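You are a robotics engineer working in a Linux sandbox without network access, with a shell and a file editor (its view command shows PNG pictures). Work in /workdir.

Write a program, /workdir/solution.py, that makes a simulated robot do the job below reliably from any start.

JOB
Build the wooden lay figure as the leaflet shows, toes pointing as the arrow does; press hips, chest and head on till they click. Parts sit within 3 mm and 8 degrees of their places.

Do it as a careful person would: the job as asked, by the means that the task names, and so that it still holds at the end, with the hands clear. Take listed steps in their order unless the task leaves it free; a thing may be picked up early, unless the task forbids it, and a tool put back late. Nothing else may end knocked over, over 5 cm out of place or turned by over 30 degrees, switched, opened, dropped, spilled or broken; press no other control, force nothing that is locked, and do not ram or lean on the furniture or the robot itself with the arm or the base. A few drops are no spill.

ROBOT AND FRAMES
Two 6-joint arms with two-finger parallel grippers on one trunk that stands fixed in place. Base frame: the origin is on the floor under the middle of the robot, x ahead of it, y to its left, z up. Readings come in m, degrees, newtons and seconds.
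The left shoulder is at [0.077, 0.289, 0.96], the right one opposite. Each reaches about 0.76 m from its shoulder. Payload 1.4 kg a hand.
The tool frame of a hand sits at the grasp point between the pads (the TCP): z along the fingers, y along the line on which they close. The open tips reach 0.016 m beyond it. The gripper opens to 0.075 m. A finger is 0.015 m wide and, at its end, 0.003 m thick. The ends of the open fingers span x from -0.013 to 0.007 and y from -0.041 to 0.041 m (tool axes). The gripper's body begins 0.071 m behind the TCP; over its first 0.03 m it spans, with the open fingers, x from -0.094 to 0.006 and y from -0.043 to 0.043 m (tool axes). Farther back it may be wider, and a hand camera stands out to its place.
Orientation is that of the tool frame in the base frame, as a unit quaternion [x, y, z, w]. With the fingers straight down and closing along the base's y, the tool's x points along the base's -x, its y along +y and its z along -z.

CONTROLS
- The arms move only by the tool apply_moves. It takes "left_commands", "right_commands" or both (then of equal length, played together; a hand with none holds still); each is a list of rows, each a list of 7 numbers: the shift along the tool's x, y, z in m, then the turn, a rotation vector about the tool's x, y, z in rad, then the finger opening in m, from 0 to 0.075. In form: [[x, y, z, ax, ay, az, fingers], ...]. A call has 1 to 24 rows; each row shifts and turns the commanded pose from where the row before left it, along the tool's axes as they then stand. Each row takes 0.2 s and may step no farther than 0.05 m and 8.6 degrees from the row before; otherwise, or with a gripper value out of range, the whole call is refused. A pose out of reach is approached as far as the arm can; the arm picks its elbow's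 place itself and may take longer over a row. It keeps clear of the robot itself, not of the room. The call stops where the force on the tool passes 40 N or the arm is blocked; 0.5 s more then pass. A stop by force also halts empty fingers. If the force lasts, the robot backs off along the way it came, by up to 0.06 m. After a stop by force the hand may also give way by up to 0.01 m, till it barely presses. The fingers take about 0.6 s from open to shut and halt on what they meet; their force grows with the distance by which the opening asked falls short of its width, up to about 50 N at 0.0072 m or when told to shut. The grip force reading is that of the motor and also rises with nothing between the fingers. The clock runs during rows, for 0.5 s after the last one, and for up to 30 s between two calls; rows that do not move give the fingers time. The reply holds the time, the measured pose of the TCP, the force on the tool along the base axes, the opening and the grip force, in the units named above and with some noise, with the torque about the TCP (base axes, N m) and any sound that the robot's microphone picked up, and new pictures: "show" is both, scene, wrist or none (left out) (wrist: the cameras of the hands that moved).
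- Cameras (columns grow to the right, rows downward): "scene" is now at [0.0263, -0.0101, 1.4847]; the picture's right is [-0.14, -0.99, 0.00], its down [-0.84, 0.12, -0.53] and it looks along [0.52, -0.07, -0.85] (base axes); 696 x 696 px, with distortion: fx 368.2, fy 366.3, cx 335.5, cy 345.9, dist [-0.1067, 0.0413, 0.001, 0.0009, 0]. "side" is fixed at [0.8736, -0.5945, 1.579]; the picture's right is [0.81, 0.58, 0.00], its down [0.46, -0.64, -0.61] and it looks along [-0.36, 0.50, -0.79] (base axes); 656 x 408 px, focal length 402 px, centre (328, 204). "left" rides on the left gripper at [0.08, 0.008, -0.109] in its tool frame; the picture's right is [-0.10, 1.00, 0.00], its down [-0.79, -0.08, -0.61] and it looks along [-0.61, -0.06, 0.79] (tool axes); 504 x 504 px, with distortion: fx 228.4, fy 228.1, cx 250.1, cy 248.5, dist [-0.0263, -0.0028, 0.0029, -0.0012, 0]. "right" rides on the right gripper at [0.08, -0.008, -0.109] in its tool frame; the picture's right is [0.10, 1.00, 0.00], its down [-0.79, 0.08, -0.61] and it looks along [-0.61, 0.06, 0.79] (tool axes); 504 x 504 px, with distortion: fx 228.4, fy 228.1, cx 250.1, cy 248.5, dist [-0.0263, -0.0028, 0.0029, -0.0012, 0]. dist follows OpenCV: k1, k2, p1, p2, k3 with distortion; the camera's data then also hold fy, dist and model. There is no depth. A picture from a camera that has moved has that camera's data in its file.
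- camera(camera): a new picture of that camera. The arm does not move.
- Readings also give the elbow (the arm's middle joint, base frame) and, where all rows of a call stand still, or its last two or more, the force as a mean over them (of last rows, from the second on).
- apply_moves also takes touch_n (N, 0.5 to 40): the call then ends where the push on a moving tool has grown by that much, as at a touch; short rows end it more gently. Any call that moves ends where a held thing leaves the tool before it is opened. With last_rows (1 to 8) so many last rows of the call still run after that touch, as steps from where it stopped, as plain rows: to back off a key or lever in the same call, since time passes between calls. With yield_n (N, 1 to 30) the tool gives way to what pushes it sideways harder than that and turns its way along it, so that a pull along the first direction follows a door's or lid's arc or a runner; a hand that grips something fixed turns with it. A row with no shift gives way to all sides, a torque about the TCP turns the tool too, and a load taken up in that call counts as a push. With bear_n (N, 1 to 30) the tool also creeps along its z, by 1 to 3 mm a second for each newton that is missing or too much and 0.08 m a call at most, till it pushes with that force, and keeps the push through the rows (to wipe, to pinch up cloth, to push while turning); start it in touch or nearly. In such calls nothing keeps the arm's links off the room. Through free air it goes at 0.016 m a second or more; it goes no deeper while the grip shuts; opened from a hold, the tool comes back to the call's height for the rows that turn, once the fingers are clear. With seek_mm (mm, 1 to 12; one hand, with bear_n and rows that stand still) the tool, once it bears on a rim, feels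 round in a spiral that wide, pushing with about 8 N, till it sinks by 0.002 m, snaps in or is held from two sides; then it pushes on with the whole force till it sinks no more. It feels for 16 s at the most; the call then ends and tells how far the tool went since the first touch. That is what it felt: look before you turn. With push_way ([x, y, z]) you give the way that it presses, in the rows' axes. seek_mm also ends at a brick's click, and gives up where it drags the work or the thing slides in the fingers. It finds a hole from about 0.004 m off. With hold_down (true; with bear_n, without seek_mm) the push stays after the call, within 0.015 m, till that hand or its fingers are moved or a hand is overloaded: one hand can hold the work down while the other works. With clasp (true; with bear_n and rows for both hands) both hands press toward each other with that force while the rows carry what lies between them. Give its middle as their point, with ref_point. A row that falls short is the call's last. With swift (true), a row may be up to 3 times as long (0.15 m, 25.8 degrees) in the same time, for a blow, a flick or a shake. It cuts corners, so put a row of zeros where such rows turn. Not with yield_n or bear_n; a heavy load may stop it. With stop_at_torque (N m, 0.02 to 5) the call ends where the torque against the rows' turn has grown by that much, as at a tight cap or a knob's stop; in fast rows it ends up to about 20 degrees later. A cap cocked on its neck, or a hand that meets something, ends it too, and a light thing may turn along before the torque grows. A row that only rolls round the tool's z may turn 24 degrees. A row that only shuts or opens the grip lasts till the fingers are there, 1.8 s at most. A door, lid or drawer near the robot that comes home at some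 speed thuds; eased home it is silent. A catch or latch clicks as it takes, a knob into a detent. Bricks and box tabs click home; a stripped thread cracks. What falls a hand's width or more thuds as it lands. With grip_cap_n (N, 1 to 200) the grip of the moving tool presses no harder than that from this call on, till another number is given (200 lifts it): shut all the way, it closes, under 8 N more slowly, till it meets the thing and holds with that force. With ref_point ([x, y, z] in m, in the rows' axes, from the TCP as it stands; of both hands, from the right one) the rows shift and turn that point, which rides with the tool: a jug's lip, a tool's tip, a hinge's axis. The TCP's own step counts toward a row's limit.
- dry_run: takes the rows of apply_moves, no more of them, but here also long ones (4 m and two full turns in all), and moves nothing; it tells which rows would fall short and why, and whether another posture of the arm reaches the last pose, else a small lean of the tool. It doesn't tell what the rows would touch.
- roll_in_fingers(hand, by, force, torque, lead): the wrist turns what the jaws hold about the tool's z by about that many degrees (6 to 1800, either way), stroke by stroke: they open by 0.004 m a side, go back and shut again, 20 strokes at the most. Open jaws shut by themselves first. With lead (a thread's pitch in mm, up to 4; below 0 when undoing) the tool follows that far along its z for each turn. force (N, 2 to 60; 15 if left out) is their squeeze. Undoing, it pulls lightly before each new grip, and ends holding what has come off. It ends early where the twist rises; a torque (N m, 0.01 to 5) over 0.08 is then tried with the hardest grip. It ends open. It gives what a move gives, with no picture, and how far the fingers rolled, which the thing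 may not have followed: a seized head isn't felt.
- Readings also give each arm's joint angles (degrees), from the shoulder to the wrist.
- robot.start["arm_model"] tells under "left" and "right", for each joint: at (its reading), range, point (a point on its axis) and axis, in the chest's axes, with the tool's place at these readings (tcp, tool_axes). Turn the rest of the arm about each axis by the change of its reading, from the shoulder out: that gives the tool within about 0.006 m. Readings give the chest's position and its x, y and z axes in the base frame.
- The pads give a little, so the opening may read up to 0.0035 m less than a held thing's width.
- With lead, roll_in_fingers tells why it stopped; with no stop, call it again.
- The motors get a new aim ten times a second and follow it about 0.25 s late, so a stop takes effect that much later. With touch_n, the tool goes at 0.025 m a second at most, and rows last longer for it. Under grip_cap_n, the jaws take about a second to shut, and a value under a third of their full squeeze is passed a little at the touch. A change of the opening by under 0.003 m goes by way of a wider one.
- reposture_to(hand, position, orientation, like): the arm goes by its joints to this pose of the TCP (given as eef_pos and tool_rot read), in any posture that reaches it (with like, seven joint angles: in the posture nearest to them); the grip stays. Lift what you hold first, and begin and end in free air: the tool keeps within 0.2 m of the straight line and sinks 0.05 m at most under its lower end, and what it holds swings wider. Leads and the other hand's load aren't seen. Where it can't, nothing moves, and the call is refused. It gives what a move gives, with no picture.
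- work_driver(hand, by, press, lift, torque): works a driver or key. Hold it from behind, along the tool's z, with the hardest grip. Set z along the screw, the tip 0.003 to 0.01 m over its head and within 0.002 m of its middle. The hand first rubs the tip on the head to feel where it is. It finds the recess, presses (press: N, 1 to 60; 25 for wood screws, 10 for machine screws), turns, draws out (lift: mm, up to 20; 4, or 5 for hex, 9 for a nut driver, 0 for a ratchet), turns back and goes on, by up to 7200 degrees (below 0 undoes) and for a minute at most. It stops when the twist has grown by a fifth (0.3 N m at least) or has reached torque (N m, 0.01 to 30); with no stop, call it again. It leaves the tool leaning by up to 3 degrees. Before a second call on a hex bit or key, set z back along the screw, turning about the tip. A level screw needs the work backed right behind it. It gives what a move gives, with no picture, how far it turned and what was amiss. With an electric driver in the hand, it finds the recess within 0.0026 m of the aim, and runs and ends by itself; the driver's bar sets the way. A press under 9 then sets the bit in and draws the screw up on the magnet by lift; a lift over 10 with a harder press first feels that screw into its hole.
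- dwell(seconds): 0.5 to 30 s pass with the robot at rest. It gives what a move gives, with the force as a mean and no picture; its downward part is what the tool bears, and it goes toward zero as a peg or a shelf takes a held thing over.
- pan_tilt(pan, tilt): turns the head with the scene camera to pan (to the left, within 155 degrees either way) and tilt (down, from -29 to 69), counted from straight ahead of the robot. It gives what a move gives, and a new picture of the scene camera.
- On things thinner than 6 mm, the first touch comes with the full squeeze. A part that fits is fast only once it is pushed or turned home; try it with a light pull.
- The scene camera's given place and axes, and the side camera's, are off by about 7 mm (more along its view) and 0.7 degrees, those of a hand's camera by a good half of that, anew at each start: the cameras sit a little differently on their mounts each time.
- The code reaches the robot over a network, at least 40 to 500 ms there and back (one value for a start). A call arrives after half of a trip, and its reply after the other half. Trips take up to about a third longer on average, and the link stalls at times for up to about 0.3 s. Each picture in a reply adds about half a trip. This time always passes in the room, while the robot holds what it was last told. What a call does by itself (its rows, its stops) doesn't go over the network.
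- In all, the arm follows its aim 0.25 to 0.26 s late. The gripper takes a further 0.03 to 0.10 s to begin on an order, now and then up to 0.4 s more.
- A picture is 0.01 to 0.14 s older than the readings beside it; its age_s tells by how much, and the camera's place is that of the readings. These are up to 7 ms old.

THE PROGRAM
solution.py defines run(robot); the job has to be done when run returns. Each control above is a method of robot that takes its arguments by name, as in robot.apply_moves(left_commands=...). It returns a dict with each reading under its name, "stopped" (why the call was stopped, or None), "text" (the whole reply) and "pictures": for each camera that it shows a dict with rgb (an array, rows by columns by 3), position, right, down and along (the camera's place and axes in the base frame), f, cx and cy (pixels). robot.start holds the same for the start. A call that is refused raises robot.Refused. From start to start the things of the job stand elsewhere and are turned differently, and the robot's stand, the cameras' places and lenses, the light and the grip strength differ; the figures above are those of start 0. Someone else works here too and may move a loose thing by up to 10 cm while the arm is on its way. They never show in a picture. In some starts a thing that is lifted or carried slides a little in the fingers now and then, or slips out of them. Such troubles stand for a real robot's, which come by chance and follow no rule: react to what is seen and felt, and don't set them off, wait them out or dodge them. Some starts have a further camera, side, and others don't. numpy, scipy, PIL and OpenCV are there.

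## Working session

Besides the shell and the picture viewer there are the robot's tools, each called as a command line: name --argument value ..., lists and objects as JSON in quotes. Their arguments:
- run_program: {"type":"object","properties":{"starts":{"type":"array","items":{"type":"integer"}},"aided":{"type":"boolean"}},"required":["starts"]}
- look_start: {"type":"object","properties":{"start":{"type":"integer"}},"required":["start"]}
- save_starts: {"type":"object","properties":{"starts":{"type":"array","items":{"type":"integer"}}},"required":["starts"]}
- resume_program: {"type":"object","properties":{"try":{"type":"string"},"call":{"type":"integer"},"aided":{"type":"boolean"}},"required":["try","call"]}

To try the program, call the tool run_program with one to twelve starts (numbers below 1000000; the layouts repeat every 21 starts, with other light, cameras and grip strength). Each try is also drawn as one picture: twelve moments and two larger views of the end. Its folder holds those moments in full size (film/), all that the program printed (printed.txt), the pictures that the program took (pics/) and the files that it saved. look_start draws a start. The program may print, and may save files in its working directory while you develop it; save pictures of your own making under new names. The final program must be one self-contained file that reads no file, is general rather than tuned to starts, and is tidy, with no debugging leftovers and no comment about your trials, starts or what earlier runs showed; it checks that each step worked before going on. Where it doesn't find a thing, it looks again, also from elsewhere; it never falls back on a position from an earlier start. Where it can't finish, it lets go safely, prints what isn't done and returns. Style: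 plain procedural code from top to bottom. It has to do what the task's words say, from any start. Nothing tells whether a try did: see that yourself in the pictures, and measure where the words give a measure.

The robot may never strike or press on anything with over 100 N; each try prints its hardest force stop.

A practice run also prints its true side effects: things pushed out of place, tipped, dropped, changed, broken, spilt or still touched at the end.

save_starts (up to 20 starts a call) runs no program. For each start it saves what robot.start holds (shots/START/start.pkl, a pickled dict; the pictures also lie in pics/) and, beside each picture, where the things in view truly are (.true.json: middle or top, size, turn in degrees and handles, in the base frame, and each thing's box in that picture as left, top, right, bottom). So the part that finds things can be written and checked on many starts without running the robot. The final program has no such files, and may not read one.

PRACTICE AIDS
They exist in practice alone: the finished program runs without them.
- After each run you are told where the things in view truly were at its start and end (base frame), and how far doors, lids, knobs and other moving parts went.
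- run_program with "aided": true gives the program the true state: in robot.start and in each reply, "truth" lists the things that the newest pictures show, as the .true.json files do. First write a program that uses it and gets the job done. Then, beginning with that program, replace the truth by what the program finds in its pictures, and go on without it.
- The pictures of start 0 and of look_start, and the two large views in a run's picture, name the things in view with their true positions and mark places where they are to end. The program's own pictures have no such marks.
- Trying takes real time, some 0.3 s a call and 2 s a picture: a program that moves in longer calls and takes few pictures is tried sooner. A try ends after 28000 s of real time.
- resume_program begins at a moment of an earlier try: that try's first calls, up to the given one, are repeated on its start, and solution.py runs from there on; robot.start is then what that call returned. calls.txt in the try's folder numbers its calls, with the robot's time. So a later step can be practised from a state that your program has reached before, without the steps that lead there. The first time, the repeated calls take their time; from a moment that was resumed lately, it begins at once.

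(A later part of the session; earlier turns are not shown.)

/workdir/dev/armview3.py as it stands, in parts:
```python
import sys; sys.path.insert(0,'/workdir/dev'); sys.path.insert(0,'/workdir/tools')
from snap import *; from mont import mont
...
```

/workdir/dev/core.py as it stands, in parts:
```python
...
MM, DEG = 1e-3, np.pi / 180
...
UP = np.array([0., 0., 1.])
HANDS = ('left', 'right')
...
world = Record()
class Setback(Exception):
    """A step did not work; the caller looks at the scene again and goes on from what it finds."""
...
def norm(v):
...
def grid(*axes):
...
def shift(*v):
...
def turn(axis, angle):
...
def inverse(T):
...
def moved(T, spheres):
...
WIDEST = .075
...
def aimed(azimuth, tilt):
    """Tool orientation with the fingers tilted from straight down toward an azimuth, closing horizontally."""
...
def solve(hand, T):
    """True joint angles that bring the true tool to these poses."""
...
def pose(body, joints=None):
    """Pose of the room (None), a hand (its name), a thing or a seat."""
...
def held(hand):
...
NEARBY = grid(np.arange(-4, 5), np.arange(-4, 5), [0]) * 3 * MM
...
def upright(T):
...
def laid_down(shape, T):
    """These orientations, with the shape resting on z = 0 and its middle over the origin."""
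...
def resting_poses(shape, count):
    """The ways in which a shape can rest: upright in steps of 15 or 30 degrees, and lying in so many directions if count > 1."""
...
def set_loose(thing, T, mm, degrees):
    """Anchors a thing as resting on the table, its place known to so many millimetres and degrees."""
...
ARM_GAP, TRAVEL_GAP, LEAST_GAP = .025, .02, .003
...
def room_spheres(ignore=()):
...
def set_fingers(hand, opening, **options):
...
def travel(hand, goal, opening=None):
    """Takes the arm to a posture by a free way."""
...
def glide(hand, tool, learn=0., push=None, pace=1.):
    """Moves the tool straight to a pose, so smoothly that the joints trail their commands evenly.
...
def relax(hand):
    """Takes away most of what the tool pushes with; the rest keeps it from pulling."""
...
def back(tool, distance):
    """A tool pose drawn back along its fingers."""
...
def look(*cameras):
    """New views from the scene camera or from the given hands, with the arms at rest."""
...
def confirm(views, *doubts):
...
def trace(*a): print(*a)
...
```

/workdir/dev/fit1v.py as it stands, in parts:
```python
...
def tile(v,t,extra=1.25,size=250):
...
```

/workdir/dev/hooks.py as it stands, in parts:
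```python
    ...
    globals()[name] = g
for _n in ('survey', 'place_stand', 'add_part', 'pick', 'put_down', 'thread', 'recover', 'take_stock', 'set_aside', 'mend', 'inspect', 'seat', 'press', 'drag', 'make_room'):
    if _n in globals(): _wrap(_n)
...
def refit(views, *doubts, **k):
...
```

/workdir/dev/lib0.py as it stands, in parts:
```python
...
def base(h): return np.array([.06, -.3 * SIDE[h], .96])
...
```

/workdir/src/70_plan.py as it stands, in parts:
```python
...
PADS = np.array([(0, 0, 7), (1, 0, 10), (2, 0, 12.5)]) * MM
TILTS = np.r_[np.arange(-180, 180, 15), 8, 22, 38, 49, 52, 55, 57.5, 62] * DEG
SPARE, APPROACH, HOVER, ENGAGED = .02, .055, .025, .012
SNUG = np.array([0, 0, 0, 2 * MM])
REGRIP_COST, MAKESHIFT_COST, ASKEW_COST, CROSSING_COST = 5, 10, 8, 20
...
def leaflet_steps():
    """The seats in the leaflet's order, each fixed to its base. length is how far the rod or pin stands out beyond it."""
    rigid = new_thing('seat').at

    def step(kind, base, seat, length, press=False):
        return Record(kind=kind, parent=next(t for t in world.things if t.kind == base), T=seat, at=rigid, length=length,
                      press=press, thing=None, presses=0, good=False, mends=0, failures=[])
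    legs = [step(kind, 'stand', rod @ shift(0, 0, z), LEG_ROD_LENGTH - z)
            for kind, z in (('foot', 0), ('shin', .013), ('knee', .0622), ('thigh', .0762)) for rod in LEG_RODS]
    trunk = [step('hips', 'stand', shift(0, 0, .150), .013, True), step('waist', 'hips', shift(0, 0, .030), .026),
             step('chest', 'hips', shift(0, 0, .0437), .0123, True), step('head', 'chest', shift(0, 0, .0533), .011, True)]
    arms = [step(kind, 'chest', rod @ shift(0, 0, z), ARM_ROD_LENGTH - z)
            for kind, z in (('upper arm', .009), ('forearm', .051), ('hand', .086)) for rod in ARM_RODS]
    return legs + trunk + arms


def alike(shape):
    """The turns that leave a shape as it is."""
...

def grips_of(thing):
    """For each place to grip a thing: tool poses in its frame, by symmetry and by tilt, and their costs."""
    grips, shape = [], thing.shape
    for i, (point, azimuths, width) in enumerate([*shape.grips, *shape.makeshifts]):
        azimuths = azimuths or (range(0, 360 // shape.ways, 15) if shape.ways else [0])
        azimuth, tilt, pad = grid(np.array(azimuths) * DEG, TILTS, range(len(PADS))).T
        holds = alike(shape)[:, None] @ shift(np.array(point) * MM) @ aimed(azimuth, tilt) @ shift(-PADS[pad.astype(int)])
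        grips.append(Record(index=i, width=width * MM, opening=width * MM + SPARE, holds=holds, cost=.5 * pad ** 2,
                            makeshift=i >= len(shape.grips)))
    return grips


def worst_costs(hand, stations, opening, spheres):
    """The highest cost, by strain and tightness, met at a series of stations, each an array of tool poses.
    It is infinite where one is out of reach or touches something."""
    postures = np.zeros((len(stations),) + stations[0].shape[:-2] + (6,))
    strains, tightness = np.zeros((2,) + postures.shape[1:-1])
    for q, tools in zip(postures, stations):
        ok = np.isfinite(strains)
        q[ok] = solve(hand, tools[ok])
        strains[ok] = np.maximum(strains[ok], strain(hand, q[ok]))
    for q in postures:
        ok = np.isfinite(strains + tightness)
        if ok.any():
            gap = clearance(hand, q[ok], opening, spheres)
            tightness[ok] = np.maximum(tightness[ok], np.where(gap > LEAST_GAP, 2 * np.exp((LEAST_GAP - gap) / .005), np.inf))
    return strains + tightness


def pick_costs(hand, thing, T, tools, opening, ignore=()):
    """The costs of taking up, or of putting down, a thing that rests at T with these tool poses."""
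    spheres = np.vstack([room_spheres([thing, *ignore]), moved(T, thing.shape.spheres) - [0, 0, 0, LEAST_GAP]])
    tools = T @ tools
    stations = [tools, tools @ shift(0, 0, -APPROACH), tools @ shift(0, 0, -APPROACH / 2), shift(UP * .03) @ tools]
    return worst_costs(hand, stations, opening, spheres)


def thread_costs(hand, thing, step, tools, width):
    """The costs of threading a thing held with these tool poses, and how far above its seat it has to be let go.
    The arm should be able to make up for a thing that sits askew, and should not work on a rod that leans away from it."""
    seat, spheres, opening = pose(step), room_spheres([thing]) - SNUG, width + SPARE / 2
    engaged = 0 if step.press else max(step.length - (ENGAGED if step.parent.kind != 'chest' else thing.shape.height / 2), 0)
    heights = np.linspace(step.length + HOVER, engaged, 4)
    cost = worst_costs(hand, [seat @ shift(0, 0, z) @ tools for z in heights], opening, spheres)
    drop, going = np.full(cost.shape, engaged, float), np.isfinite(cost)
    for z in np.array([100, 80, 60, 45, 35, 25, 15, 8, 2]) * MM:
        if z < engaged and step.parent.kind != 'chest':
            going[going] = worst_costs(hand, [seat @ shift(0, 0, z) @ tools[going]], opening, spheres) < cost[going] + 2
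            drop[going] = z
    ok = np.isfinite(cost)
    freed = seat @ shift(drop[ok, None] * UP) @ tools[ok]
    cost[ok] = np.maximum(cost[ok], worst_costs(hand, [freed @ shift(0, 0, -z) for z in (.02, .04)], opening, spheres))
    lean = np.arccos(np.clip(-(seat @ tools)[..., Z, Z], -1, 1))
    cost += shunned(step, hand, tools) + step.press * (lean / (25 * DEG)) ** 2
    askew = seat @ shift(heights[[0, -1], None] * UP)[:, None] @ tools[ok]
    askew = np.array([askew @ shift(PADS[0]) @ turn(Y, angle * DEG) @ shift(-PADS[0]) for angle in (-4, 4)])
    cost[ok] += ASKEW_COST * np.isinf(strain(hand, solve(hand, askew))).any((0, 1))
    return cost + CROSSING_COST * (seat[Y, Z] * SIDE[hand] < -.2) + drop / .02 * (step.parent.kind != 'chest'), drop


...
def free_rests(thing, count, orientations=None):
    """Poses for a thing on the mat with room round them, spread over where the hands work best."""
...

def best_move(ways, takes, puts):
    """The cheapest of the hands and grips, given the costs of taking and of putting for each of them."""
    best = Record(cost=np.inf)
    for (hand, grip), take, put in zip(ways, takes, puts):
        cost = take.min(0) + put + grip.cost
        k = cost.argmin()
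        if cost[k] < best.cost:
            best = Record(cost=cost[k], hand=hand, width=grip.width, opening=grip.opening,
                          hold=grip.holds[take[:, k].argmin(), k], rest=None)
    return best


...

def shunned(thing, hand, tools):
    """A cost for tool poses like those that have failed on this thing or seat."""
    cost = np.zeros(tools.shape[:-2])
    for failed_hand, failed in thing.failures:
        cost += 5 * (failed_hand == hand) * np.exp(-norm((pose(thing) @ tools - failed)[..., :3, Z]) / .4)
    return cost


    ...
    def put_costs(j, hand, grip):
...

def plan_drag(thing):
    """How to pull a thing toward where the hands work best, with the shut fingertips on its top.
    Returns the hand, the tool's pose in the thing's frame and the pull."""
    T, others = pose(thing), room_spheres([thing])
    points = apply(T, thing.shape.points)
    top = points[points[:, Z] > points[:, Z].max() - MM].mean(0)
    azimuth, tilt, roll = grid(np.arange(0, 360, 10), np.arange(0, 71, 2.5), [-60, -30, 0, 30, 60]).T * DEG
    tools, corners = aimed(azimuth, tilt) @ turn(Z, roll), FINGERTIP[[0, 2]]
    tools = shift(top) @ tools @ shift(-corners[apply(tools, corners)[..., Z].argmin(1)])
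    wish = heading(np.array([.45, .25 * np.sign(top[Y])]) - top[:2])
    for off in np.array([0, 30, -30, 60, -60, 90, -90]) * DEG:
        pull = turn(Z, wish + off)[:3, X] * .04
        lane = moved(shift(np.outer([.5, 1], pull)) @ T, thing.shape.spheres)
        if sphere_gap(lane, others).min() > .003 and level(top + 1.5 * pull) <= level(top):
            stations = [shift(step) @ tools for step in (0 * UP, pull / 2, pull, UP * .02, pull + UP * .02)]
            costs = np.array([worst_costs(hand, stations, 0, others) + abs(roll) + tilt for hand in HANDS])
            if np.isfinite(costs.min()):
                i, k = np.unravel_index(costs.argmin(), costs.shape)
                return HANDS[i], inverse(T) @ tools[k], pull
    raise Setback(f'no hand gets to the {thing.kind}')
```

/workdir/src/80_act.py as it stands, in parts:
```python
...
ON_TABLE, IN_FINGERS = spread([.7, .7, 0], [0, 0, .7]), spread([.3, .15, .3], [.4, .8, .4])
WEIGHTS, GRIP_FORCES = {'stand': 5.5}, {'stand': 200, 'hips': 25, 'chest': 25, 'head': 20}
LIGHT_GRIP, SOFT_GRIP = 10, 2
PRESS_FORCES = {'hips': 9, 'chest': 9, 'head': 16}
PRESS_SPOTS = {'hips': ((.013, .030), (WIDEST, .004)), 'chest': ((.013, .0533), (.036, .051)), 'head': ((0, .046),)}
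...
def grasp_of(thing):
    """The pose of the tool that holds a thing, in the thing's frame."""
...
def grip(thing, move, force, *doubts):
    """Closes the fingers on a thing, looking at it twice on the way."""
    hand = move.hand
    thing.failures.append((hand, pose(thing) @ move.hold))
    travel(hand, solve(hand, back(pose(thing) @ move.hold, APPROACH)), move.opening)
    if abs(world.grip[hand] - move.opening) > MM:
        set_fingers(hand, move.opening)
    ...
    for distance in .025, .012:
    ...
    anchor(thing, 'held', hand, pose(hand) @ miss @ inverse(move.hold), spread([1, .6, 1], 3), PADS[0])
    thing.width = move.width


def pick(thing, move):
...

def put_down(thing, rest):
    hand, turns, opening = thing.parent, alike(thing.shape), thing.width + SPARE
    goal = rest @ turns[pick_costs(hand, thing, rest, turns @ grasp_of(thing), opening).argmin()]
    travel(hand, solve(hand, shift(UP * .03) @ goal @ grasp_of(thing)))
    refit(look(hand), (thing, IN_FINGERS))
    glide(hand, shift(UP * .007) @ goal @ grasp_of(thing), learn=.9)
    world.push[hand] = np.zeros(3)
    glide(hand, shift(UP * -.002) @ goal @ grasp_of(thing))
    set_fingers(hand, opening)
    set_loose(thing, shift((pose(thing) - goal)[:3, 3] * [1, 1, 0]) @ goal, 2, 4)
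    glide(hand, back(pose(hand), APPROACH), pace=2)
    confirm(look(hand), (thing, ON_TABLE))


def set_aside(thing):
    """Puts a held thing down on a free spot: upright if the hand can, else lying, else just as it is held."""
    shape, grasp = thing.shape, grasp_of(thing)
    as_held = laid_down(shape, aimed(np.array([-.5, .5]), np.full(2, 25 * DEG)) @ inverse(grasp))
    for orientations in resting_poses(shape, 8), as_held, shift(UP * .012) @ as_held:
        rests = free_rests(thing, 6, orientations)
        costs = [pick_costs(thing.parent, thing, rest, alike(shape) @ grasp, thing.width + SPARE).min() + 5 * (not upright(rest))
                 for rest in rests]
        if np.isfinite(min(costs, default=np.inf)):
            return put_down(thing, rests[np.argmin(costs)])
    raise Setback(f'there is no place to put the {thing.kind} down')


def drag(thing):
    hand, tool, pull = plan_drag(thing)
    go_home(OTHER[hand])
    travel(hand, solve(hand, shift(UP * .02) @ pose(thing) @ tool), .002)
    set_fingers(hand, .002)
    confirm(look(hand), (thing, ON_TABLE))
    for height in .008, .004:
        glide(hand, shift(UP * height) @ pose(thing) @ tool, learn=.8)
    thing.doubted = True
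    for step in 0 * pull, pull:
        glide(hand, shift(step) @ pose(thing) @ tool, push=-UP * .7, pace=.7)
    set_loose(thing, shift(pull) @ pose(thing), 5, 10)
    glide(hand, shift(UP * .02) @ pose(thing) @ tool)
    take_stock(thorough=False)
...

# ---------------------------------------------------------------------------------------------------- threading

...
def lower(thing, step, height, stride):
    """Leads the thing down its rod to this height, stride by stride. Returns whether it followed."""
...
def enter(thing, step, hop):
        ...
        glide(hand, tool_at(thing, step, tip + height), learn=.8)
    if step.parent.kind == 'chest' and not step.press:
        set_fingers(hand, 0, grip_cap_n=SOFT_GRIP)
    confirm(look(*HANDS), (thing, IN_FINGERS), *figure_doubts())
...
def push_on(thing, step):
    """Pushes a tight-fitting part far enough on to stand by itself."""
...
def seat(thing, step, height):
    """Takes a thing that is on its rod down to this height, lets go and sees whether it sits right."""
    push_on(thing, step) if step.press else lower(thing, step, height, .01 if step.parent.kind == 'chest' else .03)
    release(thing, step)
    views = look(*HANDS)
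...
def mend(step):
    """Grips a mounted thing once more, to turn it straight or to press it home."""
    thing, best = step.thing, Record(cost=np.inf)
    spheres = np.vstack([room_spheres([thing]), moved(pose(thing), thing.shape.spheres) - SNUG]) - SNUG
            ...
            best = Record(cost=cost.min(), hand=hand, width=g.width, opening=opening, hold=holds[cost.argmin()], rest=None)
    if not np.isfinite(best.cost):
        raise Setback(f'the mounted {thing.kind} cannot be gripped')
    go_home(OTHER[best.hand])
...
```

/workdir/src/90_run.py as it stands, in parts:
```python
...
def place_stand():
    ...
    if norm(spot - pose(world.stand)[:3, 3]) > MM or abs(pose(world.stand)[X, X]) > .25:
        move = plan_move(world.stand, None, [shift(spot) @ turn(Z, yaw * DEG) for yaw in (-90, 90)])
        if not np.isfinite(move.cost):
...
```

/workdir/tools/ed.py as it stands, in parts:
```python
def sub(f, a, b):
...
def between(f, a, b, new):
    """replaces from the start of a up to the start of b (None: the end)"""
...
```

```bash
cd /workdir; cat > /tmp/e6.py <<'EOF'
import sys; sys.path.insert(0,'/workdir/tools')
from ed import *
between('src/70_plan.py','def grips_of(thing):','def worst_costs','''def grips_of(thing, tight=False):
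    """For each place to grip a thing: tool poses in its frame, by symmetry and by tilt, and their costs.
    tight: the grips for a thing that lies awkwardly, which leave less room, may be rolled, or go from end to end."""
    grips, shape = [], thing.shape
    places = [(*place, 0) for place in (*shape.grips, *shape.makeshifts)]
    places += [(shape.middle / MM, (0,), shape.height / MM, 90)] * (tight and shape.height < .056)
    tilts, rolls, spare, approach = (FINE_TILTS, ROLLS, .014, .03) if tight else (TILTS, [0], SPARE, APPROACH)
    for i, (point, azimuths, width, upturn) in enumerate(places):
        azimuths = azimuths or (range(0, 360 // shape.ways, 15) if shape.ways else [0])
        azimuth, roll, tilt, pad = grid(np.array(azimuths) * DEG, rolls, tilts, range(len(PADS))).T
        holds = alike(shape)[:, None] @ shift(np.array(point) * MM) @ turn(Z, azimuth) @ turn(X, roll + upturn * DEG) \\
            @ aimed(0, tilt) @ shift(-PADS[pad.astype(int)])
        grips.append(Record(index=i, width=width * MM, opening=width * MM + spare, approach=approach, holds=holds,
                            cost=.5 * pad ** 2 + 5 * abs(roll), makeshift=i >= len(shape.grips)))
    return grips


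''')
sub('src/70_plan.py','SPARE, APPROACH, HOVER','FINE_TILTS, ROLLS = np.arange(-180, 180, 4) * DEG, np.arange(-30, 31, 15) * DEG\nSPARE, APPROACH, HOVER')
between('src/70_plan.py','def pick_costs(','def thread_costs','''def pick_costs(hand, thing, T, tools, grip, ignore=()):
    """The costs of taking up, or of putting down, a thing that rests at T with these tool poses."""
    spheres = np.vstack([room_spheres([thing, *ignore]), moved(T, thing.shape.spheres) - [0, 0, 0, LEAST_GAP]])
    tools = T @ tools
    stations = [tools, back(tools, grip.approach), back(tools, grip.approach / 2), shift(UP * .03) @ tools]
    return worst_costs(hand, stations, grip.opening, spheres)


''')
between('src/70_plan.py','def best_move(','def shunned','''def new_move(cost, hand, grip, hold, rest=None):
    return Record(cost=cost, hand=hand, width=grip.width, opening=grip.opening, approach=grip.approach, hold=hold, rest=rest)


def cheapest(moves):
    return min(moves, key=lambda move: move.cost, default=Record(cost=np.inf))


def take_costs(hand, thing, grip):
    return pick_costs(hand, thing, pose(thing), grip.holds, grip) + shunned(thing, hand, grip.holds)


def best_move(ways, takes, puts):
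    """The cheapest of the hands and grips, given the costs of taking and of putting for each of them."""
    moves = []
    for (hand, grip), take, put in zip(ways, takes, puts):
        cost = take.min(0) + put + grip.cost
        k = cost.argmin()
        moves.append(new_move(cost[k], hand, grip, grip.holds[take[:, k].argmin(), k]))
    return cheapest(moves)


def plan_move(thing, put_costs):
    """How to take a thing to its goal, if need be by way of a rest from which it can be gripped better."""
    ways = [(hand, grip) for grip in grips_of(thing) for hand in HANDS]
    takes, puts = [take_costs(hand, thing, grip) for hand, grip in ways], [put_costs(hand, grip) for hand, grip in ways]
    moves = [best_move(ways, takes, puts)]
    if moves[0].cost > REGRIP_COST + 3 and any(np.isfinite(take).any() for take in takes):
        for rest in free_rests(thing, 4):
            there = [pick_costs(hand, thing, rest, grip.holds, grip) for hand, grip in ways]
            first, second = best_move(ways, takes, [cost.min(0) for cost in there]), best_move(ways, there, puts)
            if second.cost < moves[0].cost - 3:
                first.cost, first.rest = (first.cost + second.cost) / 2 + REGRIP_COST + 3 * (1 - rest[Z, Z]), rest
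                moves.append(first)
    return cheapest(moves)


def plan_shift(thing, rests, tight=False):
    """How to take a thing to any of the rests."""
    moves = []
    for hand, grip in [(hand, grip) for grip in grips_of(thing, tight) for hand in HANDS]:
        take = take_costs(hand, thing, grip) + grip.cost
        usable = [k for k in np.argsort(take.min(0))[:150] if np.isfinite(take[:, k].min())]
        take, holds = take[:, usable], grip.holds[:, usable]
        for rest in rests if usable else ():
            cost = take.min(0) + pick_costs(hand, thing, rest, holds, grip).min(0) + 3 * (1 - rest[Z, Z])
            k = cost.argmin()
            moves.append(new_move(cost[k], hand, grip, holds[take[:, k].argmin(), k], rest))
    return cheapest(moves)


''')
between('src/70_plan.py','\n\ndef plan_drag(',None,'')
between('src/80_act.py','def put_down(','# ---------------------------------------------------------------------------------------------------- threading','''def put_down(thing, rest):
    hand, turns, move = thing.parent, alike(thing.shape), thing.move
    costs = pick_costs(hand, thing, rest, turns @ grasp_of(thing), move)
    if not np.isfinite(costs.min()):
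        raise Setback(f'the {thing.kind} is held too awkwardly')
    goal = rest @ turns[costs.argmin()]
    travel(hand, solve(hand, shift(UP * .03) @ goal @ grasp_of(thing)))
    refit(look(hand), (thing, IN_FINGERS))
    glide(hand, shift(UP * .007) @ goal @ grasp_of(thing), learn=.9)
    world.push[hand] = np.zeros(3)
    glide(hand, shift(UP * -.002) @ goal @ grasp_of(thing))
    set_fingers(hand, move.opening)
    set_loose(thing, shift((pose(thing) - goal)[:3, 3] * [1, 1, 0]) @ goal, 2, 4)
    glide(hand, back(pose(hand), move.approach), pace=2)
    confirm(look(hand), (thing, ON_TABLE))


def set_aside(thing):
    """Puts a held thing down on a free spot: upright if the hand can, else lying, else just as it is held."""
    shape, grasp = thing.shape, grasp_of(thing)
    as_held = laid_down(shape, aimed(np.array([-.5, .5]), np.full(2, 25 * DEG)) @ inverse(grasp))
    for orientations in resting_poses(shape, 8), as_held, shift(UP * .012) @ as_held:
        rests = free_rests(thing, 6, orientations)
        costs = [pick_costs(thing.parent, thing, rest, alike(shape) @ grasp, thing.move).min() + 5 * (not upright(rest))
                 for rest in rests]
        if np.isfinite(min(costs, default=np.inf)):
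            return put_down(thing, rests[np.argmin(costs)])
    raise Setback(f'there is no place to put the {thing.kind} down')


def move_aside(thing, place, tight=False):
    """Takes a loose thing to a free spot away from a place. Returns whether there was a way to."""
    thing.removals += 1
    move = plan_shift(thing, [rest for rest in free_rests(thing, 6) if norm(rest[:2, 3] - place[:2]) > NEARBY], tight)
    if np.isfinite(move.cost):
        pick(thing, move)
        put_down(thing, move.rest)
    return np.isfinite(move.cost)


def make_room(thing):
    """For a thing that no grip takes to its place: moves it or a neighbour elsewhere, if need be in a tight grip."""
    place = pose(thing)[:3, 3]
    gaps = [(norm(pose(t)[:3, 3] - place), t.at, t) for t in world.things[1:] if t.state == 'loose']
    near = [t for gap, _, t in sorted(gaps) if gap < NEARBY]
    crowded = any(np.isfinite(pick_costs(hand, thing, pose(thing), grip.holds, grip, near)).any()
                  for grip in grips_of(thing) for hand in HANDS)
    if not any(move_aside(t, place, tight) for tight in (False, True) for t in near if tight or crowded):
        raise Setback(f'no grip takes the {thing.kind} to its place')


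''')
sub('src/80_act.py','LIGHT_GRIP, SOFT_GRIP = 10, 2','LIGHT_GRIP, SOFT_GRIP = 10, 2\nNEARBY = .15')
sub('src/80_act.py','back(pose(thing) @ move.hold, APPROACH)','back(pose(thing) @ move.hold, move.approach)')
sub('src/80_act.py','    thing.width = move.width\n','    thing.move = move\n')
between('src/80_act.py','    thing, best = step.thing, Record(cost=np.inf)','    if not np.isfinite(best.cost):\n        raise Setback(f\'the mounted','''    thing, moves = step.thing, []
    spheres = np.vstack([room_spheres([thing]), moved(pose(thing), thing.shape.spheres) - SNUG]) - SNUG
    for hand, g in [(hand, g) for g in grips_of(thing) for hand in HANDS]:
        holds, g.opening = g.holds.reshape(-1, 4, 4), g.width + SPARE * .6
        now = pose(thing) @ holds
        cost = worst_costs(hand, [now, pose(step) @ holds, back(now, APPROACH / 2), back(now, APPROACH)], g.opening, spheres)
        cost += shunned(thing, hand, holds) + np.tile(g.cost, len(g.holds)) + MAKESHIFT_COST * g.makeshift
        moves.append(new_move(cost.min(), hand, g, holds[cost.argmin()]))
    best = cheapest(moves)
''')
sub('src/90_run.py','plan_move(world.stand, None, [','plan_shift(world.stand, [')
EOF
python /tmp/e6.py; sed -i 's/thing\.width/thing.move.width/g' src/*.py; grep -n "\.width" src/*.py | cut -c1-170; sed -i "s/, 'drag', 'make_room')/, 'make_room')/" dev/hooks.py; python tools/build.py; grep -n "mend\|cannot be gr" runs/028_start16/log/trace.txt runs/026_start9/log/trace.txt | cut -c1-170 | head -20
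```

```text
src/65_motion.py:81:        if thing and not world.grip[hand] and (world.opening[hand] < max(thing.move.width - .008, .001) or 'left the tool' in str(trouble)):
src/70_plan.py:122:    return Record(cost=cost, hand=hand, width=grip.width, opening=grip.opening, approach=grip.approach, hold=hold, rest=rest)
src/70_plan.py:187:            known[j, hand, grip.index] = thread_costs(hand, things[0], steps[j], grip.holds, grip.width)[0].min(0)
src/80_act.py:43:    set_fingers(hand, move.width + .003)
src/80_act.py:45:    if not max(move.width - .006, .0015) < world.opening[hand] < move.width + .004:
src/80_act.py:138:    spheres = np.vstack([room_spheres(), arm_at(hand, way, thing.move.width)])
src/80_act.py:139:    screens = [(F[-1], piece) for piece in hand_pieces(hand, thing.move.width)] + [(F[i], piece) for i, piece in ARM_PIECES]
src/80_act.py:284:    set_fingers(hand, thing.move.width + SPARE / 2)
src/80_act.py:314:    costs, drops = thread_costs(hand, thing, step, turns @ grasp_of(thing), thing.move.width)
src/80_act.py:355:        holds, g.opening = g.holds.reshape(-1, 4, 4), g.width + SPARE * .6
runs/028_start16/log/trace.txt:95:[ 118    305s cpu  44] mend foot seat [0.417, -0.009, 0.759]
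runs/028_start16/log/trace.txt:108:[ 140    368s cpu  45] mend foot seat [0.419, -0.005, 0.759]
runs/028_start16/log/trace.txt:109:[ 140    368s cpu  45]   SETBACK the mounted foot cannot be gripped
runs/028_start16/log/trace.txt:110:[ 140    368s cpu  45] CAUGHT the mounted foot cannot be gripped
runs/026_start9/log/trace.txt:83:[ 103    266s cpu  43] mend foot seat [0.448, 0.011, 0.759]
runs/026_start9/log/trace.txt:490:[ 738   1800s cpu 147] mend hand seat [0.45, -0.081, 1.051]
```

```bash
cd /tmp/rp; (OMP_NUM_THREADS=1 timeout 560 python /workdir/dev/ks.py 16 > k1.txt 2>&1 &  OMP_NUM_THREADS=1 timeout 560 python /workdir/dev/ks.py 1 19 > k2.txt 2>&1; wait); cat k1.txt k2.txt
```

```text
Traceback (most recent call last):
  File "/workdir/dev/ks.py", line 46, in <module>
    try: F.work()
         ~~~~~~^^
  File "/workdir/dev/full.py", line 2187, in work
    return build()
  File "/workdir/dev/full.py", line 2135, in build
    add_part([step for step in empty if step.kind == empty[0].kind])
    ~~~~~~~~^^^^^^^^^^^^^^^^^^^^^^^^^^^^^^^^^^^^^^^^^^^^^^^^^^^^^^^^
  File "/workdir/dev/full.py", line 2246, in g
    try: return f(*a, **k)
                ~^^^^^^^^^
  File "/workdir/dev/full.py", line 2108, in add_part
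    return make_room(thing)
  File "/workdir/dev/full.py", line 2246, in g
    try: return f(*a, **k)
                ~^^^^^^^^^
  File "/workdir/dev/full.py", line 1792, in make_room
    if not any(move_aside(t, place, tight) for tight in (False, True) for t in near if tight or crowded):
           ~~~^^^^^^^^^^^^^^^^^^^^^^^^^^^^^^^^^^^^^^^^^^^^^^^^^^^^^^^^^^^^^^^^^^^^^^^^^^^^^^^^^^^^^^^^^^
  File "/workdir/dev/full.py", line 1792, in <genexpr>
    if not any(move_aside(t, place, tight) for tight in (False, True) for t in near if tight or crowded):
               ~~~~~~~~~~^^^^^^^^^^^^^^^^^
  File "/workdir/dev/full.py", line 1778, in move_aside
    move = plan_shift(thing, [rest for rest in free_rests(thing, 6) if norm(rest[:2, 3] - place[:2]) > NEARBY], tight)
  File "/workdir/dev/full.py", line 1457, in plan_shift
    for hand, grip in [(hand, grip) for grip in grips_of(thing, tight) for hand in HANDS]:
                                                ~~~~~~~~^^^^^^^^^^^^^^
  File "/workdir/dev/full.py", line 1337, in grips_of
    places += [(shape.middle / MM, (0,), shape.height / MM, 90)] * (tight and shape.height < .056)
              ~~~~~~~~~~~~~~~~~~~~~~~~~~~~~~~~~~~~~~~~~~~~~~~~~~~^~~~~~~~~~~~~~~~~~~~~~~~~~~~~~~~~
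TypeError: can't multiply sequence by non-int of type 'numpy.bool'
Traceback (most recent call last):
  File "/workdir/dev/ks.py", line 46, in <module>
    try: F.work()
         ~~~~~~^^
  File "/workdir/dev/full.py", line 2187, in work
    return build()
  File "/workdir/dev/full.py", line 2135, in build
    add_part([step for step in empty if step.kind == empty[0].kind])
    ~~~~~~~~^^^^^^^^^^^^^^^^^^^^^^^^^^^^^^^^^^^^^^^^^^^^^^^^^^^^^^^^
  File "/workdir/dev/full.py", line 2246, in g
    try: return f(*a, **k)
                ~^^^^^^^^^
  File "/workdir/dev/full.py", line 2108, in add_part
    return make_room(thing)
  File "/workdir/dev/full.py", line 2246, in g
    try: return f(*a, **k)
                ~^^^^^^^^^
  File "/workdir/dev/full.py", line 1792, in make_room
    if not any(move_aside(t, place, tight) for tight in (False, True) for t in near if tight or crowded):
           ~~~^^^^^^^^^^^^^^^^^^^^^^^^^^^^^^^^^^^^^^^^^^^^^^^^^^^^^^^^^^^^^^^^^^^^^^^^^^^^^^^^^^^^^^^^^^
  File "/workdir/dev/full.py", line 1792, in <genexpr>
    if not any(move_aside(t, place, tight) for tight in (False, True) for t in near if tight or crowded):
               ~~~~~~~~~~^^^^^^^^^^^^^^^^^
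  File "/workdir/dev/full.py", line 1778, in move_aside
    move = plan_shift(thing, [rest for rest in free_rests(thing, 6) if norm(rest[:2, 3] - place[:2]) > NEARBY], tight)
  File "/workdir/dev/full.py", line 1457, in plan_shift
    for hand, grip in [(hand, grip) for grip in grips_of(thing, tight) for hand in HANDS]:
                                                ~~~~~~~~^^^^^^^^^^^^^^
  File "/workdir/dev/full.py", line 1337, in grips_of
    places += [(shape.middle / MM, (0,), shape.height / MM, 90)] * (tight and shape.height < .056)
              ~~~~~~~~~~~~~~~~~~~~~~~~~~~~~~~~~~~~~~~~~~~~~~~~~~~^~~~~~~~~~~~~~~~~~~~~~~~~~~~~~~~~
TypeError: can't multiply sequence by non-int of type 'numpy.bool'
```

```bash
cd /workdir; python - <<'EOF'
import sys; sys.path.insert(0,'/workdir/tools')
from ed import *
sub('src/70_plan.py',"    places += [(shape.middle / MM, (0,), shape.height / MM, 90)] * (tight and shape.height < .056)\n","    if tight and shape.height < WIDEST - SPARE:\n        places.append((shape.middle / MM, (0,), shape.height / MM, 90))\n")
sub('src/80_act.py',"if gap < NEARBY]","if gap < NEARBY and t.removals < 8]")
EOF
python tools/build.py; W=150 tools/g.sh 028_start16 85 150; cd /tmp/rp; (OMP_NUM_THREADS=1 timeout 560 python /workdir/dev/ks.py 16 > k1.txt 2>&1 &  OMP_NUM_THREADS=1 timeout 560 python /workdir/dev/ks.py 1 19 > k2.txt 2>&1; wait); cat k1.txt k2.txt
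```

```text
[85 219s] fit r foot 36/0.56
[86 222s] miss [-2.44 -1.25 -1.31]
[87 224s] miss [-2.15 -1.06 0.47]
[88 226s] miss [-2.64 -0.61 1.47]
[89 228s] miss [-1.71 -0.66 -0.07]
[93 234s] fit r foot 28/0.79 open 16.3
[93 234s] thread foot@[0.341, 0.281, 0.756] lean4 foot seat [0.417, -0.01, 0.759]
[96 244s] fit l+r foot 43/0.95 stand 95/0.97 open 16.3
[99 251s] fit l+r foot 43/0.98 stand 98/0.98 open 16.3
[100 254s] aim [-0.9 0.52 4.76] [-0. 0. 0.]
[101 255s] aim [-0.05 -0.19 3.2 ] [-0. 0. 0.]
[102 257s] lower [142.13 -0.84 0.05 143.48] [-0.4, -1.0, 0.0]
[103 259s] lower [138.07 -1.03 -0.6 139.18] [-0.9, -0.2, 1.2]
[104 261s] lower [134. -0.89 -0.83 135.41] [-1.0, 1.5, 0.5]
[105 262s] fit l+r foot 43/0.93 stand 103/0.95 open 16.3
[105 262s] mouth [-0. -0.17 -7.11]
[105 262s] seat foot@[0.416, -0.009, 0.895] lean1 foot seat [0.416, -0.009, 0.759] 
[106 266s] lower [108.17 -0.53 -0.37 110.62] [0.9, 2.0, 0.3]
[107 270s] lower [80.44 -1.4 -0.27 83.79] [-0.7, -0.6, -0.2]
[108 273s] lower [52.72 -1.73 -0.75 55.61] [-0.4, -0.4, 1.0]
[109 276s] lower [25. -1.72 -0.64 28.65] [-0.4, 0.9, 0.3]
[112 282s] fit l+r foot 58/0.88 stand 117/0.98
[112 282s] seated foot [ 0.18 -12.58]
[112 282s] inspect foot seat [0.416, -0.009, 0.759]
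[118 305s] fit l+r foot 70/0.99 stand 120/0.91
[118 305s] seated foot [ 0.16 -13.18]
[118 305s] mend foot seat [0.417, -0.009, 0.759]
[122 322s] fit l foot 0/0.00 stand 47/1.00
[125 329s] fit l foot 0/0.00 stand 35/0.97
[126 332s] miss [-2.87 1.4 -1.14]
[127 334s] miss [-3.1 0.81 -0.32]
[128 335s] miss [ 0.27 -1.04 1.48]
[129 337s] miss [ 0.12 -1.2 1.55]
[132 344s] seat foot@[0.416, -0.008, 0.76] lean0 foot seat [0.416, -0.009, 0.759] 
[135 349s] fit l+r foot 25/1.00 stand 37/0.95
[135 349s] seated foot [0.43 6. ]
[135 349s] inspect foot seat [0.419, -0.005, 0.759]
[140 368s] fit l+r foot 43/0.98 stand 121/0.94
[140 368s] seated foot [-1.86 8.04]
[140 368s] mend foot seat [0.419, -0.005, 0.759]
[140 368s] SETBACK the mounted foot cannot be gripped
[140 368s] CAUGHT the mounted foot cannot be gripped
[140 368s] recover
[146 384s] inspect foot seat [0.419, -0.005, 0.759]
[150 398s] fit l+r foot 44/1.00 stand 121/0.96
[150 398s] seated foot [-2.42 7.51]
[150 398s] make_room foot@[0.195, 0.11, 0.74] lean0
[150 398s] drag foot@[0.195, 0.11, 0.74] lean0
16 cpu 78 sim 1571 18 [ 0.42 -0.  ] stan:l1R foot:l9R foot:r4 foot:l7R foot:r4 shin:r1 shin:r1 knee:l3 knee:r3 thig:r1 thig:l1 hips:r3 Pr20 wais:r3 ches:l9R ches:l4 Pl30 head:r7R head:r2 Pr35 uppe:r1 uppe:r7R uppe:l1 fore:r1 fore:l1 hand:r2 hand:r7R hand:l2
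1 cpu 89 sim 1453 18 knee:l4R [ 0.42 -0.  ] stan:r1R foot:l8 foot:l10R foot:r5 shin:l1 shin:r1 knee:r3 knee:l7R knee:l3 thig:l0 thig:l1 hips:r2 Pr20 wais:r3 ches:r4 Pr30 head:r3 Pr30 uppe:l1 uppe:r1 fore:l1 fore:r1 hand:l2 hand:r7R hand:r2
19 cpu 70 sim 1495 18 head:r1R shin:l1R knee:l4R [ 0.46 -0.  ] stan:r1R foot:l8 foot:l10R foot:l4 shin:l1 shin:r1 knee:l3 knee:l3 thig:r1 thig:l1 hips:r3 Pr25 ches:r5R wais:r6 ches:l4 Pl35 head:r3 Pr35 uppe:l1 uppe:r1 fore:r1 fore:l1 hand:r2 hand:l2
```

```bash
cd /workdir; cat > dev/feet.py <<'EOF'
import sys,glob,re,numpy as np
kind=sys.argv[1]
for f in sorted(sum([glob.glob(f'/workdir/runs/{p}*/log/trace.txt') for p in sys.argv[2:]],[])):
    L=open(f).read().split('\n'); pick=''; mend=False
    for i,l in enumerate(L):
        b=re.sub(r'^\[[^\]]*\]\s*','',l)
        if b.startswith(f'pick {kind}'): pick=' '.join(b.split()[-5:]); mend=False
        if b.startswith(f'mend {kind}'): mend=True
        if b.startswith(f'seat {kind}'):
            low='';res=[]
            for m in L[i+1:i+30]:
                c=re.sub(r'^\[[^\]]*\]\s*','',m)
                if c.startswith('lower'): low=re.sub(r'\s+',' ',c[6:])
                if c.startswith(f'seated {kind}'): res.append(re.sub(r'\s+',' ',c[len(kind)+7:]))
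                if c.startswith(('pick','mend','press','recover')): break
            print(f.split('/')[3][1:].replace('_start','_'),l[1:5],'MEND' if mend else pick,'|',low,'|',*res)
EOF
python dev/feet.py foot 026 028
```

```text
26_0  194 right cost 5.0 tilt 49 | [100. 0.8 -0.27 105.85] [-0.6, -0.4, 0.1] |  [-0.13 2.64]
26_0  295 right cost 4.4 tilt 55 | [ 2. 0.27 -0.94 5.95] [0.1, 0.2, 0.6] |  [0.17 0.8 ]
26_1   97 left cost 6.6 tilt 49 | [ 81.22 0.35 1.06 108.65] [-4.8, 2.1, 7.1] |  [-1.44 31.84]
26_1  119 MEND |  |  [-0.01 -0.19]
26_1  145 left cost 7.3 tilt 38 | [80. 0.39 0.8 83.57] [-0.6, -0.2, 1.5] |  [-0.19 -2.34]
26_2  109 left cost 5.9 tilt 55 | [ 2. -0.98 0.13 5.43] [-0.9, 0.6, 0.6] |  [0.41 0.25]
26_2  220 left cost 20.1 tilt 90 | [100. -0.19 -0.25 102.14] [-1.2, 0.5, 1.0] |  [0.09 1.88]
26_3   88 left cost 4.2 tilt 49 | [25. -1.3 -0.69 26.97] [0.1, -0.5, 1.1] |  [ 0.57 -0.13]
26_3  149 right cost 3.6 tilt 49 | [25. 0.93 -0.54 29.57] [0.5, 0.8, 0.9] |  [ 0.19 -8.18]  [ 0.11 -9.71]
26_3  172 MEND |  |  [ 0.3 -1.55]
26_4  223 left cost 4.0 tilt 49 | [25. -1.29 -0.07 27.7 ] [-0.2, -0.6, 0.6] |  [ 0.21 -0.86]
26_4  280 left cost 5.1 tilt 49 | [25. -0.84 -0.9 29.82] [-0.5, -0.2, 2.4] |  [ 0.17 -1.78]
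26_5   78 left cost 2.9 tilt 49 | [28.09 0.75 1.52 43.63] [-3.8, 1.6, 6.6] |  [-0.61 5.2 ]  [-0.31 5.48]
26_5  103 MEND |  |  [-0.08 -0.81]
26_5  128 right cost 2.8 tilt 49 | [107.76 -0.64 2.99 123.15] [-2.1, -1.7, 5.2] |  [-0.17 3.41]
26_6   87 right cost 3.3 tilt 55 | [ 2. 0.75 -0.65 4.22] [-0.2, 0.6, 0.5] |  [-0.01 1.59]
26_6  190 left cost 3.6 tilt 55 | [ 2. -0.99 -0.23 4.7 ] [0.5, 0.9, -1.0] |  [0.09 1.3 ]
26_7  105 right cost 4.8 tilt 49 | [15. 1.8 0.2 16.58] [-0.5, -0.7, 2.4] |  [0.04 1.77]
26_7  193 left cost 8.4 tilt 49 | [80. -0.85 0.66 83.8 ] [0.1, 0.2, 1.3] |  [-0.22 1.16]
26_9   92 left cost 3.1 tilt 49 | [108.93 0.52 2.89 126.93] [-2.7, -0.2, 5.7] |  [-0.39 -4.68]  [ 0.16 -6.25]
26_9  114 MEND |  |  [-0.1 -0.98]
26_9  180 right cost 3.2 tilt 55 | [28.4 -1.75 0.79 58.01] [-4.6, -2.0, 12.0] |  [ 3.84 16.71]
28_10   98 right cost 4.2 tilt 52 | [ 2. -0.39 16.34 31.46] [-5.5, -6.1, 8.9] |  [ 0.12 -21.81]  [ -0.73 -22.97]
28_10  123 MEND | [ 0. 1.55 -0.15 1.01] [0.9, 1.0, 0.4] |  [ 0.23 -2.05]
28_10  189 left cost 8.2 tilt 30 | [100. 0.3 0.34 105.33] [0.7, -0.4, 0.2] |  [-0.36 0.81]
28_11  109 right cost 3.3 tilt 52 | [ 2. -0.49 -1.03 3.29] [0.3, -0.8, 0.3] |  [-0.02 1.86]
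28_11  162 right cost 4.1 tilt 52 | [ 2. -0.7 0.84 5. ] [0.1, -0.5, 1.0] |  [-0.07 -4.06]  [-0.08 -3.61]
28_12   96 left cost 6.4 tilt 49 | [25. -0.45 -0.65 27.97] [-0.4, 0.5, 0.6] |  [ 0.31 -3.39]
28_12  146 left cost 3.8 tilt 52 | [ 2. 2.41 -19.43 35.22] [-4.1, 4.3, 7.4] |
28_12  199 MEND | [ 0. 1. -0.49 2.03] [-1.4, -0.5, 0.6] |  [-2.17 1.68]
28_13   65 left cost 4.2 tilt 52 | [ 2. 0.35 3.67 23.98] [-6.3, 3.8, 8.7] |  [-0.23 -2.99]
28_13  148 right cost 4.6 tilt 49 | [25. -0.23 0.68 26.8 ] [0.3, 0.2, -0.6] |  [0.21 0.51]
28_14   97 right cost 7.8 tilt 22 | [100. 0.93 -0. 102.63] [0.1, 0.6, 0.5] |  [-0.37 -0.7 ]
28_14  124 left cost 8.1 tilt 22 | [100. -0.25 -0.91 101.73] [-1.0, -1.4, 0.9] |  [-0.26 0.05]
28_16  105 right cost 4.3 tilt 49 | [25. -1.72 -0.64 28.65] [-0.4, 0.9, 0.3] |  [ 0.18 -12.58]  [ 0.16 -13.18]
28_16  132 MEND |  |  [0.43 6. ]  [-1.86 8.04]
28_17  105 right cost 7.3 tilt 49 | [80. 0.61 -1.09 82.33] [0.0, -0.2, 0.9] |  [-0.19 0.23]
28_17  162 left cost 3.9 tilt 52 | [25. -1.03 -1.09 27.72] [0.4, 0.1, 0.2] |  [ 0.37 -2.51]
28_18   99 right cost 4.3 tilt 49 | [80. 1.01 -0.4 83.85] [-0.1, 0.8, 1.3] |  [-0.36 1.5 ]
28_18  206 right cost 5.3 tilt 49 | [25. 1.19 0.6 28.36] [-0.3, -0.6, 0.1] |  [ 0.11 -3.19]
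28_19   88 left cost 8.2 tilt 30 | [109.37 -1.24 1.91 126.87] [-4.1, 1.4, 2.3] |  [-0.04 2.59]
28_19  133 left cost 3.9 tilt 52 | [ 2. 0.54 -0.07 4.33] [-0.9, 2.3, 0.9] |  [-0.19 0.42]
28_8  165 left cost 5.9 tilt 45 | [80. 0.54 0.48 81.41] [0.4, -0.4, 1.1] |  [-0.32 0.5 ]
28_8  219 right cost 4.7 tilt 52 | [ 2. -1.75 0.15 8.74] [0.1, 0.8, 0.7] |  [-0.31 0.72]
```

```bash
cd /workdir; for k in shin knee thigh; do python dev/feet.py $k 026 028 | awk -F'|' '{print $2}' | tr -d '[],' | awk -v k=$k '{f=sqrt($5*$5+$6*$6+$7*$7); printf "%s %d/%d/%.0f%s ", (NR==1?k:""), $1,$4,f,(f>4?"!":"")} END{print ""}'; done; python dev/feet.py hand 026 028 | cut -c1-150
```

```text
shin 2/4/1  2/6/1  2/4/1  2/3/2  8/11/1  2/5/2  2/4/1  8/9/2  2/4/1  2/5/4  2/4/2  2/5/1  2/4/4  2/5/2  8/11/1  35/42/1  2/5/3  15/20/0  8/12/1  2/7/2  8/12/1  2/6/1  2/5/1  2/5/1  2/5/1  2/7/2  2/4/3  2/4/0  8/10/1  2/4/1  2/9/2  2/8/1  2/5/1  2/8/1  2/5/2  2/5/1 
knee 2/7/0  2/5/0  2/5/2  2/6/3  2/3/4!  50/67/4  2/2/1  2/4/1  2/3/1  2/6/2  2/5/1  2/8/1  2/4/2  2/4/1  2/5/1  2/5/1  51/65/4!  51/67/5!  2/12/6!  2/9/2  2/6/1  2/4/1  2/6/2  2/4/1  25/34/4  2/5/1  2/5/0  2/6/3  2/5/1  2/10/5!  2/4/1  2/5/1  2/7/2  2/3/0  49/63/5!  2/6/1 
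thigh 2/3/2  2/9/6!  2/9/1  2/5/3  2/6/1  2/8/1  2/9/0  2/7/5!  2/7/2  2/9/2  2/4/2  2/3/1  2/4/1  2/7/3  2/8/1  2/3/1  2/5/3  2/8/1  2/4/1  2/3/2  2/8/1  2/5/0  2/6/2  2/8/1  2/7/1  2/7/1  2/4/3  2/6/1  2/6/1  2/7/1  2/9/1  2/6/1  2/2/2  2/5/4!  2/5/0  2/6/1 
26_0  970 left cost 1.3 tilt 45 | [ 0. 0.32 -0.08 3.04] [-1.5, 0.3, -1.3] |  [-0.72 0.74]  [-0.79 2.46]
26_2  709 right cost 1.1 tilt 30 | [ 0. -0.1 0.25 -0.21] [0.1, -0.9, 1.2] |  [-0.59 -1.79]  [-1.41 -0.52]
26_2  753 left cost 3.6 tilt 55 | [ 0. 0.43 -0.64 -1.25] [-0.9, 0.4, -0.8] |  [-1.59 -0.85]  [-1.48 -1.08]
26_3  653 left cost 0.9 tilt 49 | [ 0. -0.2 0.66 -0.43] [0.1, 0.3, 1.2] |  [-0.84 -0.55]  [-1.66 -3.3 ]
26_3  684 right cost 1.1 tilt 49 | [ 0. -0. -0.12 0.74] [-0.5, -0.3, -0.8] |  [-0.97 -1.25]  [-1.7 0.47]
26_4  774 left cost 0.9 tilt 49 | [ 0. -0.11 0.3 2.79] [-0.2, 0.9, 0.2] |  [-0.7 -3.19]  [ -1.65 -21.09]
26_4  794 MEND |  |  [-0.74 1.05]
26_5  662 right cost 1.0 tilt 49 | [0. 0.56 0.51 0.48] [0.6, -0.4, 0.9] |  [-0.83 2.52]  [-1.04 4.22]
26_5  683 MEND |  |  [-1.69 -4.06]
26_5  714 MEND |  |  [-0.92 -3.44]  [-1.25 -7.35]
26_6  729 right cost 1.0 tilt 38 | [ 0. -0.03 -0.25 -0.51] [-0.3, -1.0, -0.6] |  [-1.05 0.04]  [-1.41 -0.01]
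26_6  780 left cost 0.9 tilt 49 | [ 0. -0.33 0.22 2.65] [2.8, -1.8, 1.7] |  [-0.65 0.05]  [-1.07 1.21]
26_7  787 right cost 1.1 tilt 38 | [ 0. -0.51 -0.21 1.64] [-0.2, -1.0, 1.1] |  [-0.73 2.53]  [-1.81 12.03]
26_7  807 MEND |  |  [-0.48 -1.07]  [-1.9 2.68]
26_7  838 left cost 3.0 tilt 55 | [ 0. 0.9 -0.25 2.53] [0.3, 1.1, -0.7] |  [-0.6 -0.1]  [-1.83 -3.6 ]
26_9  729 right cost 1.0 tilt 49 | [0. 0.32 0.07 0.65] [-0.4, 0.3, -0.5] |  [-0.63 -2.53]  [-1.26 -8.23]
26_9  749 MEND |  |
28_10  775 left cost 4.9 tilt 52 | [0. 0.17 0.29 0.36] [-1.0, 0.0, -0.4] |  [-1.24 -0.24]  [-1.82 2.05]
28_10  894 right cost 12.2 tilt 52 | [0. 0.23 0.03 2.26] [-1.7, -0.1, 0.0] |  [-1.32 2.04]  [-1.64 5.52]
28_11  728 right cost 2.2 tilt 30 | [ 0. 0.44 0.06 -0.46] [1.7, -0.1, 1.1] |  [-1.07 -1.41]  [-1.3 0.08]
28_11  783 left cost 5.2 tilt 52 | [0. 0.63 0.11 1.51] [0.0, 1.0, 0.0] |  [-0.9 -0.51]  [-1.78 -4.83]
28_12  681 right cost 2.0 tilt 38 | [ 0. -0.16 -0.65 1.07] [0.5, -0.9, 0.9] |  [-1.04 -0.19]  [-1.42 0.05]
28_13  988 left cost 1.2 tilt 15 | [ 0. 0.7 -0.23 1.28] [0.8, 0.3, 0.8] |  [-0.77 0.41]  [-1.56 -0.77]
28_13 1019 right cost 11.2 tilt 52 |  |  [-1.1 -1.01]  [-1.58 2.48]
28_14  690 right cost 3.3 tilt 30 | [ 0. -0.06 -0.34 2. ] [-0.7, 0.2, -0.1] |  [-0.87 -0.4 ]
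28_14  858 MEND |  |
28_18  838 right cost 2.1 tilt 38 |  |  [-0.92 1.89]  [-1.22 2. ]
```

```bash
cd /workdir; cat > /tmp/e7.py <<'EOF'
import sys; sys.path.insert(0,'/workdir/tools')
from ed import *
sub('src/70_plan.py','''    """The seats in the leaflet's order, each fixed to its base. length is how far the rod or pin stands out beyond it."""''',
'''    """The seats in the leaflet's order, each fixed to its base. length is how far the rod or pin stands out beyond it.
    Feet and arm parts slide down by themselves: led all the way, they would jam or lever the trunk off."""''')
sub('src/70_plan.py',"""                      press=press, thing=None, presses=0, good=False, mends=0, failures=[])""",
"""                      press=press, slides=kind in SLIDING, thing=None, presses=0, good=False, mends=0, failures=[])""")
sub('src/70_plan.py',"SPARE, APPROACH, HOVER, ENGAGED = .02, .055, .025, .012\n","SPARE, APPROACH, HOVER, ENGAGED, WELL_ENGAGED = .02, .055, .025, .012, .02\nSLIDING = ('foot', 'upper arm', 'forearm', 'hand')\n")
sub('src/70_plan.py',"(ENGAGED if step.parent.kind != 'chest' else thing.shape.height / 2)","(WELL_ENGAGED if step.slides else ENGAGED)")
sub('src/70_plan.py',"if z < engaged and step.parent.kind != 'chest':","if z < engaged and not step.slides:")
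sub('src/70_plan.py',"drop / .02 * (step.parent.kind != 'chest'), drop","drop / .02 * (not step.slides), drop")
sub('src/80_act.py',"""    push_on(thing, step) if step.press else lower(thing, step, height, .01 if step.parent.kind == 'chest' else .03)
""","""    if step.press:
        push_on(thing, step)
    elif not lower(thing, step, height, .008 if step.slides else .025):
        relax(thing.parent)
""")
sub('src/80_act.py',"    if step.parent.kind == 'chest' and not step.press:\n","    if step.parent.kind == 'chest' and step.slides:\n")
sub('dev/hooks.py','> 4500','> 5000')
EOF
python /tmp/e7.py; python tools/build.py; cd /tmp/rp; (OMP_NUM_THREADS=1 timeout 560 python /workdir/dev/ks.py 16 8 > k1.txt 2>&1 &  OMP_NUM_THREADS=1 timeout 560 python /workdir/dev/ks.py 2 18 > k2.txt 2>&1; wait); cat k1.txt k2.txt; cd /workdir; python tools/build.py dev; rm -rf /tmp/src_v8; cp -r src /tmp/src_v8
```

```text
16 cpu 85 sim 1564 18 [ 0.42 -0.  ] stan:l1R foot:l8R foot:r3 foot:l7R foot:r3 shin:r1 shin:r1 knee:l3 knee:r3 thig:r1 thig:l1 hips:r3 Pr20 wais:r3 ches:l9R ches:l4 Pl30 head:r7R head:r2 Pr35 uppe:r1 uppe:r7R uppe:l1 fore:r1 fore:l1 hand:r2 hand:r7R hand:l2
8 cpu 84 sim 1560 18 thig:l0R knee:l4R [0.47 0.02] stan:l1R foot:l3 foot:r9R foot:r3 shin:l1 shin:l1 knee:r3 knee:l3 thig:l1 thig:l1 hips:r3 Pl25 wais:r3 ches:r7 Pl35 head:r3 Pl35 uppe:r1 uppe:r6R uppe:l1 fore:r1 fore:r8R fore:l1 hand:r2 hand:r7R hand:l3
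2 cpu 109 sim 1455 18 uppe:l1R [ 0.42 -0.  ] stan:l1R foot:l3 foot:l18R foot:l10R foot:r3 shin:r1 shin:l1 knee:l3 knee:r3 thig:l1 thig:l1 hips:r2 Pr20 wais:r3 ches:r6 Pr30 head:r2 Pr30 uppe:r1 uppe:l1 fore:r1 fore:l1 hand:r2 hand:r6R hand:l2
18 cpu 90 sim 1604 18 fore:l1R shin:l1R [ 0.42 -0.  ] stan:l1R foot:l8R foot:r3 hips:r2R hand:r1R ches:r2R foot:r9R foot:r4 shin:r1 shin:l1 knee:l3 knee:r3 thig:l1 thig:l1 hips:r2 Pr20 wais:r3 ches:r4 Pr30 head:r2 Pr30 uppe:l1 uppe:r1 fore:l1 fore:r1 hand:r2 hand:r6R hand:l2
```

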